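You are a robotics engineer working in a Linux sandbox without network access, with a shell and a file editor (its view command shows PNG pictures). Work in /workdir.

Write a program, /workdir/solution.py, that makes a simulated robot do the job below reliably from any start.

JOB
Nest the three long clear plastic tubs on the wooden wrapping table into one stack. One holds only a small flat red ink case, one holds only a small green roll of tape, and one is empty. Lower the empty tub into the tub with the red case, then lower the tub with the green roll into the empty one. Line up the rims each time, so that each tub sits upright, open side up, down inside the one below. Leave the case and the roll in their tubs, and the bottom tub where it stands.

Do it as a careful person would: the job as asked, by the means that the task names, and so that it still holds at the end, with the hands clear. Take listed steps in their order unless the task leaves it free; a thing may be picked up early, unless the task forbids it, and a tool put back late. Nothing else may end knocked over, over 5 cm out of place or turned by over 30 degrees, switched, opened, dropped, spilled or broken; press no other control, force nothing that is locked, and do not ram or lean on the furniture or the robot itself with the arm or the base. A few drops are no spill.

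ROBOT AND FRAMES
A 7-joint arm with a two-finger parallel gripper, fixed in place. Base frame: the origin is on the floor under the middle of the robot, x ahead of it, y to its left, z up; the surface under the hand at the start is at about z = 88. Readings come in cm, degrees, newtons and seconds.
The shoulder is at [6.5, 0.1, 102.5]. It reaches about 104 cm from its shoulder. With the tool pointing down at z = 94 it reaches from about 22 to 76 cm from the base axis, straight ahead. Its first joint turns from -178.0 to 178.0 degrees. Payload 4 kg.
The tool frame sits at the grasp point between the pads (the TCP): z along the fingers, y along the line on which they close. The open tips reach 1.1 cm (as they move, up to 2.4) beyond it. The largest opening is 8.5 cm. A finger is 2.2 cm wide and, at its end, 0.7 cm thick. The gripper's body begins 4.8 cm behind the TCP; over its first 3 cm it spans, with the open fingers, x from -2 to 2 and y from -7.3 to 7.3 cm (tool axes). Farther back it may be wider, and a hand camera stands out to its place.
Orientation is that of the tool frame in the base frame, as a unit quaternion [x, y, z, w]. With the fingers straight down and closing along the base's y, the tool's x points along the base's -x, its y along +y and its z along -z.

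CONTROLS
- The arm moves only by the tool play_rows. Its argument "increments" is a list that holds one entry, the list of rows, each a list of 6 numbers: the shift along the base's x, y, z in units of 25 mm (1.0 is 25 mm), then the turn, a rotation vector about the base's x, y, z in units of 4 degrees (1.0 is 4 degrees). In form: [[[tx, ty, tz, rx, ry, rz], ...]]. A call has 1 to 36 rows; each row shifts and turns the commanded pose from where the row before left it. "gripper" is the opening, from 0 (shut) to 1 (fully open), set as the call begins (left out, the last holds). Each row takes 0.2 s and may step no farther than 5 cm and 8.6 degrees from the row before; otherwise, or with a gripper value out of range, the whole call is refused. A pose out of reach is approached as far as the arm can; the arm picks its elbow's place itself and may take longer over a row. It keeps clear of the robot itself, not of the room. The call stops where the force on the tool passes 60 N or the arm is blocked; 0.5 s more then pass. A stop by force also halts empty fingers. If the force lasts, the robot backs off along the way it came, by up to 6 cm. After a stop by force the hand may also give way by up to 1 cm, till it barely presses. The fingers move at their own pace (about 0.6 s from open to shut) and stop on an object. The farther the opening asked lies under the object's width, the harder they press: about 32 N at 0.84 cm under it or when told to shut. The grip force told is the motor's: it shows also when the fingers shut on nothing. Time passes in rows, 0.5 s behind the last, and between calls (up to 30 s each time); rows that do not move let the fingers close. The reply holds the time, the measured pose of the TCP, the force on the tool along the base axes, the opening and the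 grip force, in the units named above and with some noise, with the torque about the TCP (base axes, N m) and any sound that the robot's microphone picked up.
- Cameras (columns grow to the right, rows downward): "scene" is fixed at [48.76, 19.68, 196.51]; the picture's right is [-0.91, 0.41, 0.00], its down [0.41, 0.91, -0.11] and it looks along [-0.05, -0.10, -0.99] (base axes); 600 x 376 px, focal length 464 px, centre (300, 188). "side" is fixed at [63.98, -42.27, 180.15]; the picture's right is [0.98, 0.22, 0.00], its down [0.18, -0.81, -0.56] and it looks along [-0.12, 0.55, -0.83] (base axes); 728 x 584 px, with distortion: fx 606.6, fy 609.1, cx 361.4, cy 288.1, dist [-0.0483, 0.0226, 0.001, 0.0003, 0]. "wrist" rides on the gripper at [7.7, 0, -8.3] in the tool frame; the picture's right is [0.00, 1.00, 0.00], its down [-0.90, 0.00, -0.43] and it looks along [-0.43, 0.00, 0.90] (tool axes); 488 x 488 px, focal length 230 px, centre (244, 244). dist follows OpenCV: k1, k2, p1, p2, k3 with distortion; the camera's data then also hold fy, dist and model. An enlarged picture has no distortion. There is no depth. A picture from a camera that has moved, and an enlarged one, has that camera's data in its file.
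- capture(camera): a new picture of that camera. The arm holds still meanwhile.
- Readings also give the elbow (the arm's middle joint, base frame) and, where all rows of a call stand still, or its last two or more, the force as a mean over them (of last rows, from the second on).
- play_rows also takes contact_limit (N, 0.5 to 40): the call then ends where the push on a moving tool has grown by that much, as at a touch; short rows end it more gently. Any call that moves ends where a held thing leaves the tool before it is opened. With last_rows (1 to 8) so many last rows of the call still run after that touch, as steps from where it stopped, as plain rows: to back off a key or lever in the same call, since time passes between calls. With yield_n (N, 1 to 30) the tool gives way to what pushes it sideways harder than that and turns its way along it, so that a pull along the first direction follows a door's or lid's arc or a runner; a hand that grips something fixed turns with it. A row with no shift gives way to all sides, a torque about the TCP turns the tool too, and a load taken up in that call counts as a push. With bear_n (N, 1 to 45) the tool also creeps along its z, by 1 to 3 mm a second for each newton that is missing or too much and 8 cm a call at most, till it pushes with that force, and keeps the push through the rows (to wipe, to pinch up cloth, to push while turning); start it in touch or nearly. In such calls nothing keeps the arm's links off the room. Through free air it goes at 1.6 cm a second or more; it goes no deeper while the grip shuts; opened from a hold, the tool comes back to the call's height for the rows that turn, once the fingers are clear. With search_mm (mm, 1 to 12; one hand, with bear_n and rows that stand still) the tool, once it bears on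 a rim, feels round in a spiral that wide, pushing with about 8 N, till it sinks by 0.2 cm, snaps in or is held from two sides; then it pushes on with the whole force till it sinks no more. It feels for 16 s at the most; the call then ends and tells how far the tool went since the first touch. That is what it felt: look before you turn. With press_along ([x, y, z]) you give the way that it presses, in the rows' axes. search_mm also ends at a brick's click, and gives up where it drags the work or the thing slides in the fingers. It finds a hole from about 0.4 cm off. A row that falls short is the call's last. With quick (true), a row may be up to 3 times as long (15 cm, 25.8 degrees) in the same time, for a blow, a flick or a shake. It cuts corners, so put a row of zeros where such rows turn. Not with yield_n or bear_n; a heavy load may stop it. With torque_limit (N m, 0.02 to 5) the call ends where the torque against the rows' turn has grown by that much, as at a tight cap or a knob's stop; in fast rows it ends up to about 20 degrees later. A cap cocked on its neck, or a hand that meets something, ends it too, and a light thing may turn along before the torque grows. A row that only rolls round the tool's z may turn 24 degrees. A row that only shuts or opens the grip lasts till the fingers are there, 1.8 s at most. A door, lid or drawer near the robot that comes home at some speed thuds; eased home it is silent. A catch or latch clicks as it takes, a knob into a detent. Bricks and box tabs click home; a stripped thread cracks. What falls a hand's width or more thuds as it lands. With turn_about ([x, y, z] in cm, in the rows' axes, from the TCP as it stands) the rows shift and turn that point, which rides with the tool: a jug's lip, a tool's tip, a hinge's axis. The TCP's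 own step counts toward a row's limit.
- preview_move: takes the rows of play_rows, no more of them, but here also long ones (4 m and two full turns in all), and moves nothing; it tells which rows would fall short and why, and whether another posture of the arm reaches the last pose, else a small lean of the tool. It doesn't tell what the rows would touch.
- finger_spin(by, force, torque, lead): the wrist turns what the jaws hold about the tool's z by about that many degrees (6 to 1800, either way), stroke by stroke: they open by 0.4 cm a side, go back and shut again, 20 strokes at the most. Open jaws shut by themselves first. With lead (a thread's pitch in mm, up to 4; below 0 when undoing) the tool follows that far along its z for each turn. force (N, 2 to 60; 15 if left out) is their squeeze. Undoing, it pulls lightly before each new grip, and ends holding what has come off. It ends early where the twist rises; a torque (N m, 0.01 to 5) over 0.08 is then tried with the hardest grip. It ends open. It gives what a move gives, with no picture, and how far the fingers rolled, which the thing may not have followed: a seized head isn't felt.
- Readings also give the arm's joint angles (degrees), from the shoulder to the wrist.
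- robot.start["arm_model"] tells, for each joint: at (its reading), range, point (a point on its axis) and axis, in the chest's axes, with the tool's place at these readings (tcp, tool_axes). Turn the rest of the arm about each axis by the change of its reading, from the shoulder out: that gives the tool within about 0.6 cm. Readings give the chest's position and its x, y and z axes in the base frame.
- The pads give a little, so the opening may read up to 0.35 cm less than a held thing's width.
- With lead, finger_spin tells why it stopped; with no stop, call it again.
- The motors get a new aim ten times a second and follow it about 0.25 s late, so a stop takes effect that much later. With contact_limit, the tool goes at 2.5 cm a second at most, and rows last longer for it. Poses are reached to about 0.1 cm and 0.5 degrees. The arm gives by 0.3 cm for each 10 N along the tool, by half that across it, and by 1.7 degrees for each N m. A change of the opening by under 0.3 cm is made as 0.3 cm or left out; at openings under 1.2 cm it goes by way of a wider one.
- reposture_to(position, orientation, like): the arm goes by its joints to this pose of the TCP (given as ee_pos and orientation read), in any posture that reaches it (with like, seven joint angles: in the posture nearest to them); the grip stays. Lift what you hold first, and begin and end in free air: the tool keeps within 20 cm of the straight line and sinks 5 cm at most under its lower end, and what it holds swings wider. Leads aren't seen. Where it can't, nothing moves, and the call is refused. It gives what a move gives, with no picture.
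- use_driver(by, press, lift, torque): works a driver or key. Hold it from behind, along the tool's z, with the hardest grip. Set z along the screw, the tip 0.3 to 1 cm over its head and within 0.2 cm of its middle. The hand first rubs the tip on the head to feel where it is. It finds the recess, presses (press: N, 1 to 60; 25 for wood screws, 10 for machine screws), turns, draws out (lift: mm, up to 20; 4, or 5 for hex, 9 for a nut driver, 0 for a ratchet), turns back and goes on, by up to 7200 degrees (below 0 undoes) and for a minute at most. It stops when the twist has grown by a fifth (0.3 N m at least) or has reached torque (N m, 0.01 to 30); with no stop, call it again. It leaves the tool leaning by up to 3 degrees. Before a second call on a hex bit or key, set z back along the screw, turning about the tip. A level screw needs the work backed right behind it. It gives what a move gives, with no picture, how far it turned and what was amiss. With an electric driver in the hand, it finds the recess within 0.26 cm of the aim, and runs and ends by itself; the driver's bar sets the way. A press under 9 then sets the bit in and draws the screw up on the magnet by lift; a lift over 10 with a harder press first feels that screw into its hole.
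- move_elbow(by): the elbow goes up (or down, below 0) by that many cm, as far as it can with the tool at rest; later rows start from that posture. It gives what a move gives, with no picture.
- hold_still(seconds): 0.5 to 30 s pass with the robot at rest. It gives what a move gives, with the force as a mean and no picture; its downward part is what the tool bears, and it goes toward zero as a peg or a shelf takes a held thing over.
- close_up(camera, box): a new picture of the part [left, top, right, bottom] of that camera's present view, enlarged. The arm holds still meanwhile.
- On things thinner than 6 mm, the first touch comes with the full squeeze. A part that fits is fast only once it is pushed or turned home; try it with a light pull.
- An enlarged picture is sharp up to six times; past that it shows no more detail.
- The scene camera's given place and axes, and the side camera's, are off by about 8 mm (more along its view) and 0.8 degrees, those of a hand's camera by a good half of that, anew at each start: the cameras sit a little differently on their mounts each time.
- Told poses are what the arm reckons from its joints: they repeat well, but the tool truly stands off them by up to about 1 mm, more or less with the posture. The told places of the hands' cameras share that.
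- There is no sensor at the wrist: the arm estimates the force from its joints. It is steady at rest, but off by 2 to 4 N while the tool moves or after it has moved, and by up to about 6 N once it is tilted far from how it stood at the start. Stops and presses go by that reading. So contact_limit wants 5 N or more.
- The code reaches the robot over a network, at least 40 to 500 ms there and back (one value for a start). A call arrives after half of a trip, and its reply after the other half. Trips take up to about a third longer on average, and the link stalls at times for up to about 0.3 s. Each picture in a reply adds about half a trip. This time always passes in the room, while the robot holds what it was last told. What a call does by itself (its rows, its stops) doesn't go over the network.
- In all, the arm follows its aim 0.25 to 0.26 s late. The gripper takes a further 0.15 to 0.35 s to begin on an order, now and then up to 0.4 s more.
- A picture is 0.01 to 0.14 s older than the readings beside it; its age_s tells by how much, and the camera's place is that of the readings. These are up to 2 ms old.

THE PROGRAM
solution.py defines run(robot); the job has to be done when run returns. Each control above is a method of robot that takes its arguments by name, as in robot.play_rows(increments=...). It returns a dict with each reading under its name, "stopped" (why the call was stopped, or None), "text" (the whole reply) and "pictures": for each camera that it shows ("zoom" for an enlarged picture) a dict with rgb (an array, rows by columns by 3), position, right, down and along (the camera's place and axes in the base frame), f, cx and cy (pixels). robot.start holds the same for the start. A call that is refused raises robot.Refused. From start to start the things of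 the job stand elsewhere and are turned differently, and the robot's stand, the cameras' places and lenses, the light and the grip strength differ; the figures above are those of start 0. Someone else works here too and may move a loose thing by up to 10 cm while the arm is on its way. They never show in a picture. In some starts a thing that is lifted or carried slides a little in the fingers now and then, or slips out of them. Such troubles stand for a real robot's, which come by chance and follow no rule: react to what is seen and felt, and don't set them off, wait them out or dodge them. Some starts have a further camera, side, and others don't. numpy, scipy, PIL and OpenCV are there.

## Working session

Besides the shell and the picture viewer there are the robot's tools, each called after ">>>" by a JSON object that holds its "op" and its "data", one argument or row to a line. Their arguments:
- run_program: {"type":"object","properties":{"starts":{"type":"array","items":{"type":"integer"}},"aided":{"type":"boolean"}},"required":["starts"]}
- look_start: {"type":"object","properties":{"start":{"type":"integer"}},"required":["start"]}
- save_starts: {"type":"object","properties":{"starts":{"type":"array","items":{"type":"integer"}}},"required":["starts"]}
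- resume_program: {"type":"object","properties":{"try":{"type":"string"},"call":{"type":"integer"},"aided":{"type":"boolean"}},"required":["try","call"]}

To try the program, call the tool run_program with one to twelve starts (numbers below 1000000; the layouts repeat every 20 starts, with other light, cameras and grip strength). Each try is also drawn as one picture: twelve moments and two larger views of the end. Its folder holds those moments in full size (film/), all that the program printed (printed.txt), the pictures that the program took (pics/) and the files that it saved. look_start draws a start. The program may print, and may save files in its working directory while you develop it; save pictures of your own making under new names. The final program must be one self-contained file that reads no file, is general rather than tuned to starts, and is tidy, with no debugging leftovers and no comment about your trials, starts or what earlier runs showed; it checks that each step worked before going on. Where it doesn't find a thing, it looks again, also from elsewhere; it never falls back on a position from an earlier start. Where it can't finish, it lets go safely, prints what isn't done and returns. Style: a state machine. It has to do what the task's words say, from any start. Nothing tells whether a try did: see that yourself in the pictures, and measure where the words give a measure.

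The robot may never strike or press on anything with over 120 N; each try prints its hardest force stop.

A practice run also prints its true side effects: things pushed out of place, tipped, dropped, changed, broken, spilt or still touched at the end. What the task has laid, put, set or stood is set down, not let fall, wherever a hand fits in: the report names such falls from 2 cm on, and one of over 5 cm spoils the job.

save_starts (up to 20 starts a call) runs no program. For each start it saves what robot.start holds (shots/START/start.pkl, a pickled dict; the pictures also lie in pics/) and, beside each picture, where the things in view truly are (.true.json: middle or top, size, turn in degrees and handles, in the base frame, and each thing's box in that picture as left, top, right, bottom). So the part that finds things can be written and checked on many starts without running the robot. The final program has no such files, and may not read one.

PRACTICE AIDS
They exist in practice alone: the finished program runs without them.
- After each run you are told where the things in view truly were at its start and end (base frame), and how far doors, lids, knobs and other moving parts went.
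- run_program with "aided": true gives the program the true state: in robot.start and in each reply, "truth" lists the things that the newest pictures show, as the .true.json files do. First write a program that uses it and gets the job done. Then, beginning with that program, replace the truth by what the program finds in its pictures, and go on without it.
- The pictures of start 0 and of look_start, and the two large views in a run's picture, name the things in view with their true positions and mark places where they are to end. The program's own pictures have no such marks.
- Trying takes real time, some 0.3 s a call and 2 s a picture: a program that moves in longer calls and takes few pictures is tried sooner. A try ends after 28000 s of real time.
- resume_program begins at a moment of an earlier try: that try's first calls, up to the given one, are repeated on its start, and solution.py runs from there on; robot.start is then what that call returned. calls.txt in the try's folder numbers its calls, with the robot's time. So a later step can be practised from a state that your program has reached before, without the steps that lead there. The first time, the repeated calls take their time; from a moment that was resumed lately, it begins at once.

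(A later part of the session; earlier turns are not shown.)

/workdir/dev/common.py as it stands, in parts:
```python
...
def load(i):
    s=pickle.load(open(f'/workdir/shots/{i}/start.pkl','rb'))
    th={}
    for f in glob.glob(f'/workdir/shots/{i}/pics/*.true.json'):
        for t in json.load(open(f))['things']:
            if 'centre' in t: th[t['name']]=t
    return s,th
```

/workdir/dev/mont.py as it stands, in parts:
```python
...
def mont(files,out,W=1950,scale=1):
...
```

```bash
cd /workdir; ls; ls dev runs; cat dev/kin.py
```

```text
dev
pics
runs
shots
solution.py
start0
dev:
a.png
b.png
c.png
common.py
gather.py
kin.py
lib.py
m0.png
m1.png
m2.png
mont.py
prof.py
show.py
slips.py
tplan.py

runs:
002_start0
003_start0
004_start0
005_start0
006_start0
006_start1
006_start2
006_start3
006_start4
006_start5
007_start1
007_start2
008_start10
008_start11
008_start2
008_start3
008_start4
008_start5
008_start6
008_start7
008_start8
008_start9
import numpy as np, cv2
from scipy.spatial.transform import Rotation as Rot
UP=np.array([0.,0.,1.])
HALF_L,HALF_W,HEIGHT,WALL,TAPER=16.0,8.5,13.0,0.5,1.2
NEST=WALL*HEIGHT/TAPER
LEAN=np.degrees(np.arctan2(TAPER,HEIGHT))
def turn(axis,deg):
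    return cv2.Rodrigues(np.asarray(axis,float)*np.radians(deg))[0]
def frame(R=np.eye(3),p=(0,0,0)):
    T=np.eye(4);T[:3,:3]=R;T[:3,3]=p;return T
def inv(T): return frame(T[:3,:3].T,-T[:3,:3].T@T[:3,3])
def apply(T,P): return P@T[:3,:3].T+T[:3,3]
def moved(T,d): return frame(T[:3,:3],T[:3,3]+d)
def upright(x,y,z,yaw): return frame(turn(UP,yaw),(x,y,z))
def yaw_of(T): return np.degrees(np.arctan2(T[1,0],T[0,0]))
def wrap(a,span=360.): return (a+span/2)%span-span/2
def rotvec(R): return np.degrees(Rot.from_matrix(R).as_rotvec())
def blend(A,B,t):
    return frame(turn(rotvec(B[:3,:3]@A[:3,:3].T),t)@A[:3,:3],A[:3,3]+t*(B[:3,3]-A[:3,3]))
DOWN=np.diag([1.,-1.,-1.])
class Kinematics:
    def __init__(self,start):
        m=start['arm_model']
        chest=frame(np.array(start['chest axes']).T,start['chest position'])
        self.at=np.array(m['at']);self.range=np.array(m['range'])
        self.point=apply(chest,np.array(m['point']))
        ax=np.array(m['axis'])@chest[:3,:3].T
        self.axis=ax/np.linalg.norm(ax,axis=1)[:,None]
        self.tool=chest@frame(Rot.from_matrix(np.array(m['tool_axes']).T).as_matrix(),m['tcp'])
    def forward(self,q):
        R,p=np.eye(3),np.zeros(3);pts,axes=np.empty((7,3)),np.empty((7,3))
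        for i in range(7):
            pts[i],axes[i]=R@self.point[i]+p,R@self.axis[i]
            R=R@turn(self.axis[i],q[i]-self.at[i])
            p=pts[i]-R@self.point[i]
        return frame(R,p)@self.tool,pts,axes
    def solve(self,T,seed=None):
        if seed is None:
            az=np.degrees(np.arctan2(T[1,3]-self.point[0,1],T[0,3]-self.point[0,0]))
            seed=[az,25,0,65,0,85,wrap(yaw_of(T)-az)]
        q=np.array(seed,float);free=[0,1,3,4,5,6]
        for _ in range(25):
            F,pts,axes=self.forward(q)
            err=np.r_[(T[:3,3]-F[:3,3])/30,cv2.Rodrigues(T[:3,:3]@F[:3,:3].T)[0].ravel()]
            if np.abs(err).max()<2e-3: return q
            J=np.hstack([np.cross(axes,F[:3,3]-pts)/30,axes]).T[:,free]
            dq=np.degrees(np.linalg.solve(J.T@J+1e-3*np.eye(6),J.T@err))
            q[free]+=dq*min(1,25/np.abs(dq).max())
            if q[3]<5: return None
        return None
    def margin(self,q):
        if q is None: return -99
        room=np.minimum(q-self.range[:,0],self.range[:,1]-q)
        room[3]=min(room[3],(q[3]-15)/1.5)
        room[6]-=10
        return room.min()
    def path_margin(self,poses):
        q,worst=None,99
        for T in poses:
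            q=self.solve(T,q); worst=min(worst,self.margin(q))
            if worst<0: break
        return worst
def grip_frame(side,pitch,depth=1.8):
    R=turn([1,0,0],-side*LEAN)@turn([0,1,0],-pitch)@DOWN
    return frame(R,(0,side*(HALF_W-WALL/2-depth*TAPER/HEIGHT),-depth))
def corners(grow=0.):
    return np.array([[sx*(HALF_L-t+grow),sy*(HALF_W-t+grow),z] for t,z in((0,0),(TAPER,-HEIGHT)) for sx in(1,-1) for sy in(1,-1)])
HAND=np.array([[x,y,z] for x,y,z in
   [(sx*1.1,sy*2.5,z) for sx in(1,-1) for sy in(1,-1) for z in(2.4,0)]+
   [(sx*2,sy*y,z) for sx in(1,-1) for sy in(1,-1) for y,z in((3.5,-2),(5,-4.8),(7,-7.8))]+
   [(10,sy*2.5,-6.5) for sy in(1,0,-1)]+[(-9,sy*4.5,-13) for sy in(1,0,-1)]])
def clearance(P,T):
    Q=apply(inv(T),P)
    d=np.stack([np.abs(Q[:,0])-HALF_L,np.abs(Q[:,1])-HALF_W,Q[:,2]],1)
    return (np.linalg.norm(np.maximum(d,0),axis=1)+np.minimum(d.max(1),0)).min()
def carry_path(src,dst,G,tilt,floor_z):
    """tool poses: grasp, ..., hover"""
    g=src@G
    out=np.r_[g[:2,3],0]/np.hypot(*g[:2,3])
    top=frame(turn(np.cross(out,UP),tilt)@g[:3,:3],g[:3,3])
    top=moved(top,UP*(floor_z-apply(top@inv(G),corners())[:,2].min()))
    hover=moved(dst,UP*(floor_z+HEIGHT-dst[2,3]))
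    a=top@inv(G)
    n=int(max(np.linalg.norm(hover[:3,3]-a[:3,3])/6,np.linalg.norm(rotvec(hover[:3,:3]@a[:3,:3].T))/20))+1
    return [g,moved(g,UP*5),top]+[blend(a,hover,t)@G for t in np.linspace(0,1,n+1)[1:]]
def plan(kin,src,dst,others):
    floor_z=dst[2,3]+6
    best=None
    for tilt in (0,6,12,18):
        for f1 in (0,180):
          for f2 in (0,180):
            s=src@upright(0,0,0,f1);d=dst@upright(0,0,0,f2)
            spin=abs(wrap(yaw_of(d)-yaw_of(s)))
            if spin>165: continue
            for side in (1,-1):
              for pitch in (30,20,10,0):
                G=grip_frame(side,pitch)
                room=min(clearance(apply(s@G,HAND),o) for o in others)
                if room<0.3: continue
                cost=spin/30+(30-pitch)/10+tilt/2+2*max(0,3-room)+abs(wrap(yaw_of(s)-np.degrees(np.arctan2(s[1,3],s[0,3]))))/60
                if best and cost>=best[0]: continue
                path=carry_path(s,d,G,tilt,floor_z)
                m=kin.path_margin(path+[moved(d,UP*NEST)@G])
                if m<3: continue
                cost+=max(0,12-m)*.7
                if not best or cost<best[0]: best=(cost,dict(s=s,d=d,G=G,path=path,tilt=tilt,side=side,pitch=pitch,spin=spin,m=m,room=room,floor_z=floor_z))
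```

```bash
cd /workdir; cat dev/gather.py; cat dev/common.py dev/show.py dev/mont.py
```

```text
import pickle
LOG=open('log.txt','w')
def print(*a): LOG.write(' '.join(map(str,a))+'\n'); LOG.flush()
NAMES=('felt tote','scrap tote','lace tote')
class Arm:
    def __init__(s,robot):
        s.r=robot; s.last=robot.start; s.n=0; s.kin=Kinematics(robot.start); s.th={}; s.note(robot.start); s.calls=0
        c=robot.start['pictures']['wrist']
        s.C=inv(s.T)@frame(np.column_stack([c['right'],c['down'],c['along']]),c['position'])
    def note(s,r):
        s.seen=[]
        if 'ee_pos' in r: s.last=r
        for t in r['truth']:
            if 'top' in t and t['name'] in NAMES and t['name'] not in s.th: s.th[t['name']]=dict(centre=[t['top'][0],t['top'][1],94.5],yaw=t['yaw'],tilt=0)
            if 'centre' in t and t['name'] in NAMES+('paper tape roll','ink case'): s.th[t['name']]=t; s.seen.append(t['name'])
    def tub(s,n):
        t=s.th[n]; return upright(*t['centre'][:2],t['centre'][2]+6.5,t['yaw'])
    @property
    def T(s): return frame(Rot.from_quat(s.last['orientation']).as_matrix(),s.last['ee_pos'])
    def call(s,name,tag='',**k):
        r=getattr(s.r,name)(**k); s.note(r); s.calls+=1; l=r
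        if name not in('capture','close_up'):
            print(s.calls,tag,l['time'],l['ee_pos'],'F',l['contact_force'],'T',l['torque'],'w',l['grip_width'],l['finger_force'],[round(x) for x in l['joint angles']],l['stopped'] or '',[x for x in l['text'].split('\n') if 'reach' in x or 'sound' in x or 'heard' in x])
        st=[(n[:5],s.th[n]['centre'],s.th[n]['yaw'],s.th[n]['tilt']) for n in NAMES+('paper tape roll',) if n in s.th]
        if st!=getattr(s,'st',None): print('      ',[a for a in st if a not in getattr(s,'st',[])])
        s.st=st
        return r
    def go(s,poses,tag='',step=3.,ang=7.,**k):
        rows=[];A=s.T
        for B in poses:
            d=B[:3,3]-A[:3,3];w=rotvec(B[:3,:3]@A[:3,:3].T)
            n=int(max(np.linalg.norm(d)/step,np.linalg.norm(w)/ang))+1
            rows+=[list(map(float,np.r_[d/n/2.5,w/n/4]))]*n;A=B
        for i in range(0,len(rows),36):
            r=s.call('play_rows',tag,increments=[rows[i:i+36]],**k)
            if r['stopped']: break
        return r
    def fly(s,B,tag=''):
        A=s.T
        az=lambda T:np.degrees(np.arctan2(T[1,3],T[0,3]-6))
        ya=az(A)+wrap(yaw_of(A)-az(A));yb=az(B)+wrap(yaw_of(B)-az(B))
        B0=frame(turn(UP,ya-yb)@B[:3,:3],B[:3,3])
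        poses=[]
        for t in np.linspace(0,1,5)[1:]:
            X=blend(A,B0,t);poses.append(frame(turn(UP,t*(yb-ya))@X[:3,:3],X[:3,3]))
        return s.go(poses,tag)
    def grip(s,g,n=1): return s.call('play_rows','grip',increments=[[[0]*6]*n],gripper=g)
    def snap(s,cam,tag,box=None):
        r=s.call('capture',camera=cam) if box is None else s.call('close_up',camera=cam,box=box)
        s.n+=1; r=dict(r); r['all']=dict(s.th); r['tool']=s.T; r['joints']=s.last['joint angles']; r['G']=getattr(s,'G',None)
        pickle.dump(r,open(f's{s.n:02d}_{tag}_{cam}.pkl','wb'))
    def zoom(s,cam,tag,tubs):
        if cam not in s.r.start['pictures']: return
        c=s.r.start['pictures'][cam]; H,W=c['rgb'].shape[:2]
        d=np.vstack([apply(T,corners(2.5)) for T in tubs])-c['position']; z=d@c['along']
        u=c['cx']+c['f']*(d@c['right'])/z; v=c['cy']+c['f']*(d@c['down'])/z
        s.snap(cam,tag,[float(max(0,u.min())),float(max(0,v.min())),float(min(W,u.max())),float(min(H,v.max()))])
    def look_pose(s,tub,rel):
        az=np.degrees(np.arctan2(tub[1,3],tub[0,3]-6)); out=turn(UP,az)[:,0]
        for tilt in (0,10,20,30,40,50):
            R=turn(np.cross(out,UP),tilt)@turn(UP,az+rel)@DOWN
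            ray=R@s.C[:3,:3]@np.array([0,-.25,1]);ray/=np.linalg.norm(ray)
            p=tub[:3,3]-ray*24-R@s.C[:3,3]
            p[2]=max(p[2],tub[2,3]+12)
            T=frame(R,p)
            if s.kin.margin(s.kin.solve(T))>8: return T
def run(robot):
    a=Arm(robot)
    home=frame(turn([0,1,0],-15)@DOWN,(50,-22,119))
    a.go([moved(a.T,UP*max(0,116-a.T[2,3]))],'up')
    q=a.kin.solve(home); print('like',q.round())
    a.call('reposture_to','home',position=list(map(float,home[:3,3])),orientation=list(map(float,Rot.from_matrix(home[:3,:3]).as_quat())),like=list(map(float,q)))
    a.snap('scene','home'); a.snap('wrist','home')
    for rel in (-75,75):
        a.fly(a.look_pose(a.tub('scrap tote'),rel),'look'); a.snap('wrist','base')
    a.fly(a.look_pose(a.tub('lace tote'),0),'look'); a.snap('wrist','lace')
    a.fly(a.look_pose(a.tub('felt tote'),0),'look'); a.snap('wrist','felt')
    for src,dst in (('felt tote','scrap tote'),('lace tote','felt tote')):
      for attempt in range(4):
        a.G=None
        p=plan(a.kin,a.tub(src),a.tub(dst),[a.tub(n) for n in NAMES if n!=src])
        print('PLAN',{k:round(float(v),1) for k,v in p.items() if np.isscalar(v)})
        G=p['G'];g=p['path'][0]
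        pre=moved(g,UP*11)
        a.fly(moved(g,UP*max(12,p['floor_z']+2-g[2,3])),'pre'); 
        a.snap('wrist','pre'); a.zoom('scene','pre',[a.tub(dst)])
        if np.linalg.norm(a.tub(src)[:3,3]-p['s'][:3,3])>.3: continue
        a.go([moved(g,UP*6)],'near',gripper=.45)
        if np.linalg.norm(a.tub(src)[:3,3]-p['s'][:3,3])>.3: a.go([pre],gripper=1);continue
        a.go([g],'down',step=.5,contact_limit=10); a.snap('wrist','at')
        if np.linalg.norm(a.tub(src)[:3,3]-p['s'][:3,3])>.3: a.go([pre],gripper=1);continue
        a.grip(0); a.G=G
        def inhand(tag):
            t=a.th[src]; X=a.T@inv(G); e=inv(X)@np.r_[t['centre'],1]
            print('   INHAND',tag,(e[:3]+[0,0,6.5]).round(2),round(wrap(t['yaw']-yaw_of(X),180),1),t['tilt'],t['foot_top_z'])
        ok=True
        for seg,tag in ((p['path'][1:3],'lift'),(p['path'][3:],'hover')):
            if tag=='lift': seg=[moved(g,UP*2),seg[0]]+[blend(seg[0],seg[1],t) for t in (.33,.66,1)]
            for X in seg:
                r=a.go([X],tag,step=1.5,ang=4); inhand(tag+'.')
                t=a.th[src]; X=a.T@inv(G); e=inv(X)@np.r_[t['centre'],1]
                if r['stopped'] or e[2]+6.5<-3.2: break
            a.zoom('scene',tag,[a.T@inv(G)]+([a.tub(dst)] if tag=='hover' else [])); inhand(tag)
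            if tag=='hover': a.zoom('side',tag,[a.T@inv(G),a.tub(dst)])
            a.snap('wrist',tag)
            if not r['stopped'] and e[2]+6.5<-3.2:
                a.go([moved(g,UP*9),g],'back',step=1,contact_limit=7); ok=False; break
            if r['stopped'] or a.last['grip_width']<.2: ok=False;print(r['text']);break
        if not ok:
            a.call('hold_still','lost',seconds=2); a.snap('scene','lost'); a.grip(.5); a.go([moved(a.T,UP*8)],'away'); a.grip(1); a.snap('wrist','lost')
            if a.th[src]['tilt']>3: return
            continue
        d=a.tub(dst); 
        if abs(wrap(yaw_of(d)-yaw_of(p['d'])))>90: d=d@upright(0,0,0,180)
        t=a.th[src]; X=a.T@inv(G); e=inv(X)@np.r_[t['centre'],1]
        G=frame(p=-(e[:3]+[0,0,6.5]))@G
        a.go([moved(d,UP*14.5)@G],'above',step=1.5); a.zoom('scene','above',[a.T@inv(G),d]); inhand('above')
        r=a.go([moved(d,UP*(NEST-.6))@G],'lower',step=.5,contact_limit=7); inhand('low')
        a.grip(.3); a.G=None
        a.go([moved(a.T,UP*8)],'away',step=1.5); a.grip(1)
        a.fly(a.look_pose(a.tub(src),0),'look'); a.snap('wrist','stack')
        break
import pickle,json,glob,numpy as np,cv2
def load(i):
    s=pickle.load(open(f'/workdir/shots/{i}/start.pkl','rb'))
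    th={}
    for f in glob.glob(f'/workdir/shots/{i}/pics/*.true.json'):
        for t in json.load(open(f))['things']:
            if 'centre' in t: th[t['name']]=t
    return s,th
import sys,pickle,cv2
sys.path.insert(0,'/workdir/dev')
from mont import mont
ims=[]
for f in sys.argv[2:]:
    r=pickle.load(open(f,'rb')); a=list(r['pictures'].values())[0]['rgb'][...,::-1].copy()
    cv2.putText(a,f.split('runs/')[-1][:-4],(4,14),0,.5,(0,255,255),1); ims.append(a)
mont(ims,'/workdir/dev/a.png',scale=float(sys.argv[1]))
import cv2,glob,numpy as np,sys
def mont(files,out,W=1950,scale=1):
    ims=[]
    for f in files:
        a=cv2.imread(f) if isinstance(f,str) else f
        if scale!=1: a=cv2.resize(a,None,fx=scale,fy=scale,interpolation=cv2.INTER_AREA)
        if isinstance(f,str): cv2.putText(a,f.split('/')[-1],(4,14),0,.5,(0,255,255),1)
        ims.append(a)
    rows=[[]]
    for a in ims:
        if sum(b.shape[1] for b in rows[-1])+a.shape[1]>W+5 and rows[-1]: rows.append([])
        rows[-1].append(a)
    H=sum(max(b.shape[0] for b in r) for r in rows); WW=max(sum(b.shape[1] for b in r) for r in rows)
    o=np.zeros((H,WW,3),np.uint8);y=0
    for r in rows:
        x=0
        for b in r: o[y:y+b.shape[0],x:x+b.shape[1]]=b;x+=b.shape[1]
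        y+=max(b.shape[0] for b in r)
    cv2.imwrite(out,o)
if __name__=='__main__':
    mont(sys.argv[2:],'/workdir/dev/a.png',scale=float(sys.argv[1]))
```

```bash
cd /workdir; ls runs/008_start3; python3 dev/show.py 0.8 runs/008_start3/s*.pkl
```

```text
calls.txt
film
film.png
log.txt
pics
printed.txt
s01_home_scene.pkl
s02_home_wrist.pkl
s03_base_wrist.pkl
s04_base_wrist.pkl
s05_lace_wrist.pkl
s06_felt_wrist.pkl
s07_pre_wrist.pkl
s08_pre_scene.pkl
s09_at_wrist.pkl
s10_lift_scene.pkl
s11_lift_wrist.pkl
s12_hover_scene.pkl
s13_hover_side.pkl
s14_hover_wrist.pkl
s15_above_scene.pkl
s16_stack_wrist.pkl
s17_pre_wrist.pkl
s18_pre_scene.pkl
s19_at_wrist.pkl
s20_lift_scene.pkl
s21_lift_wrist.pkl
s22_hover_scene.pkl
s23_hover_side.pkl
s24_hover_wrist.pkl
s25_above_scene.pkl
s26_stack_wrist.pkl
solution.py
```

View /workdir/dev/a.png

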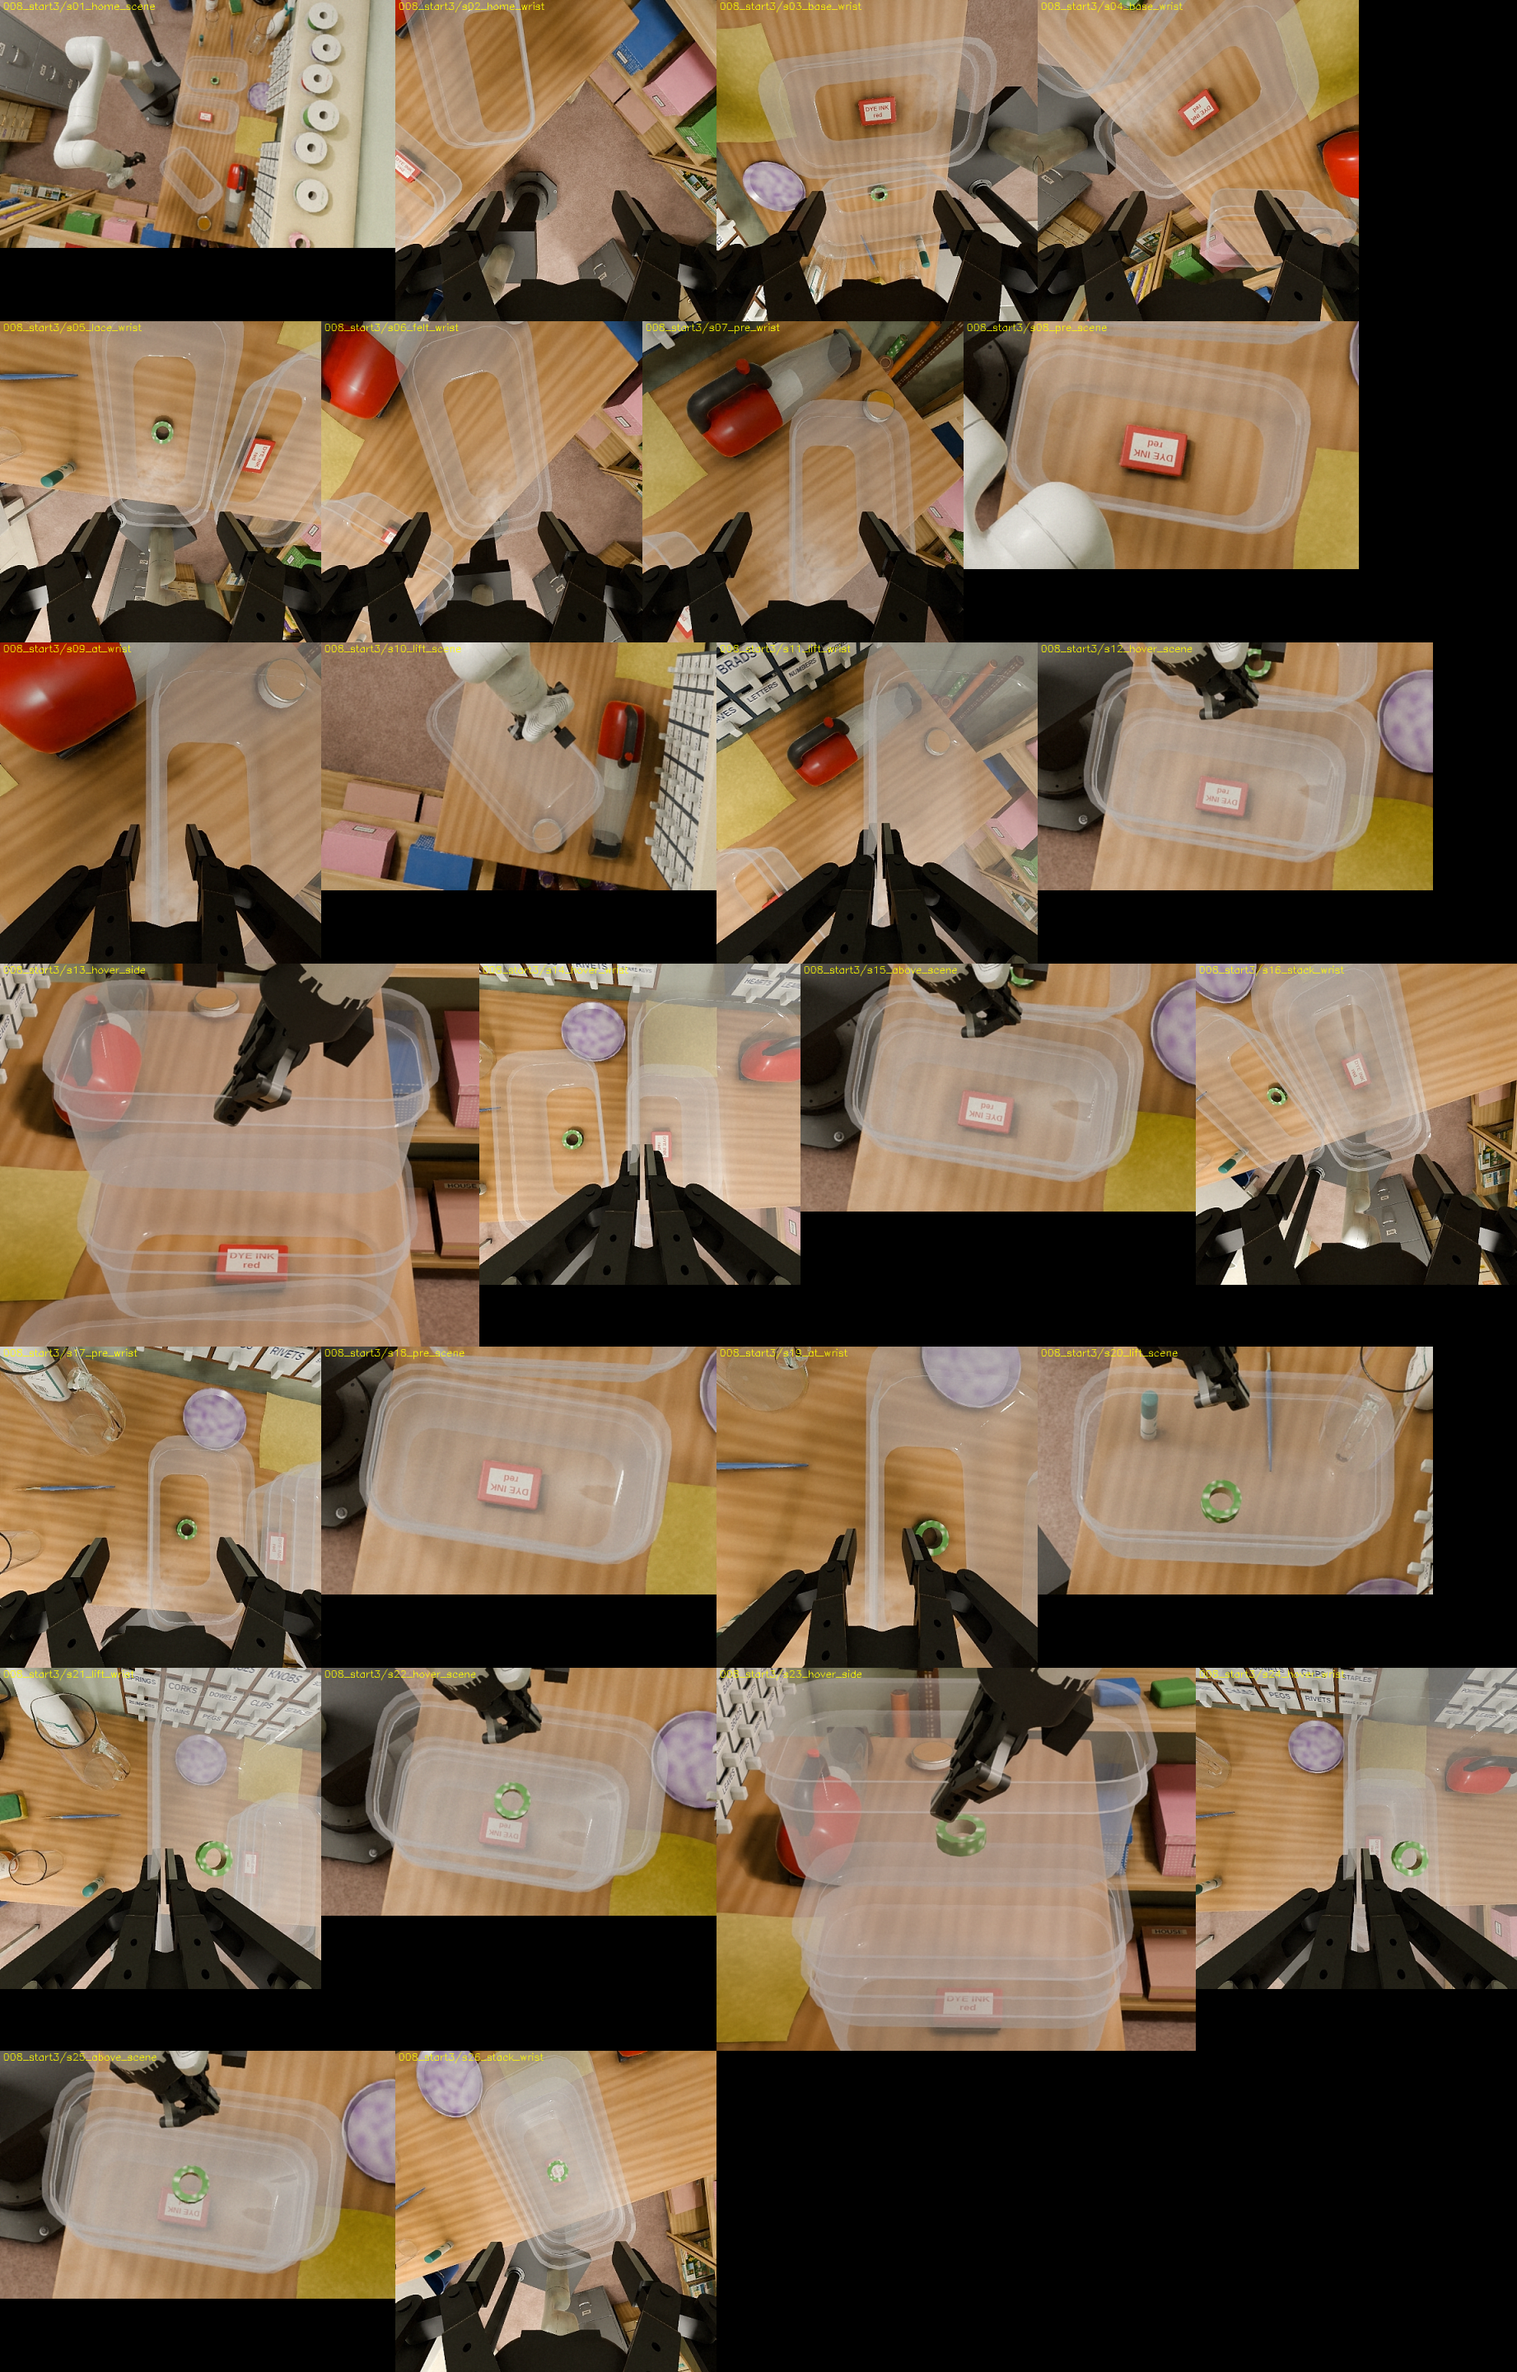

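```bash
cd /workdir; cat > dev/feat.py <<'E'
import sys,pickle,cv2,numpy as np
sys.path.insert(0,'/workdir/dev')
from mont import mont
ims=[]
def nz(a,lo=None,hi=None):
    lo=np.percentile(a,2) if lo is None else lo; hi=np.percentile(a,99) if hi is None else hi
    return cv2.cvtColor(np.clip((a-lo)/(hi-lo)*255,0,255).astype(np.uint8),cv2.COLOR_GRAY2BGR)
for f in sys.argv[1:]:
    r=pickle.load(open(f,'rb')); a=list(r['pictures'].values())[0]['rgb']
    x=cv2.GaussianBlur(a.astype(np.float32),(0,0),.7)
    ims.append(a[...,::-1].copy())
    ims.append(nz(x[...,2],20,200))
    ims.append(nz(x[...,2]-.5*x[...,0]))
    g=np.array([200,198,195.])
    ims.append(nz(-np.log(np.linalg.norm(x-g,axis=2)+25)))
mont(ims,'/workdir/dev/a.png',W=1960)
E
python3 dev/feat.py runs/008_start3/s03* runs/008_start4/s05* runs/008_start7/s14* runs/008_start9/s16*
```

```text
(no output)
```

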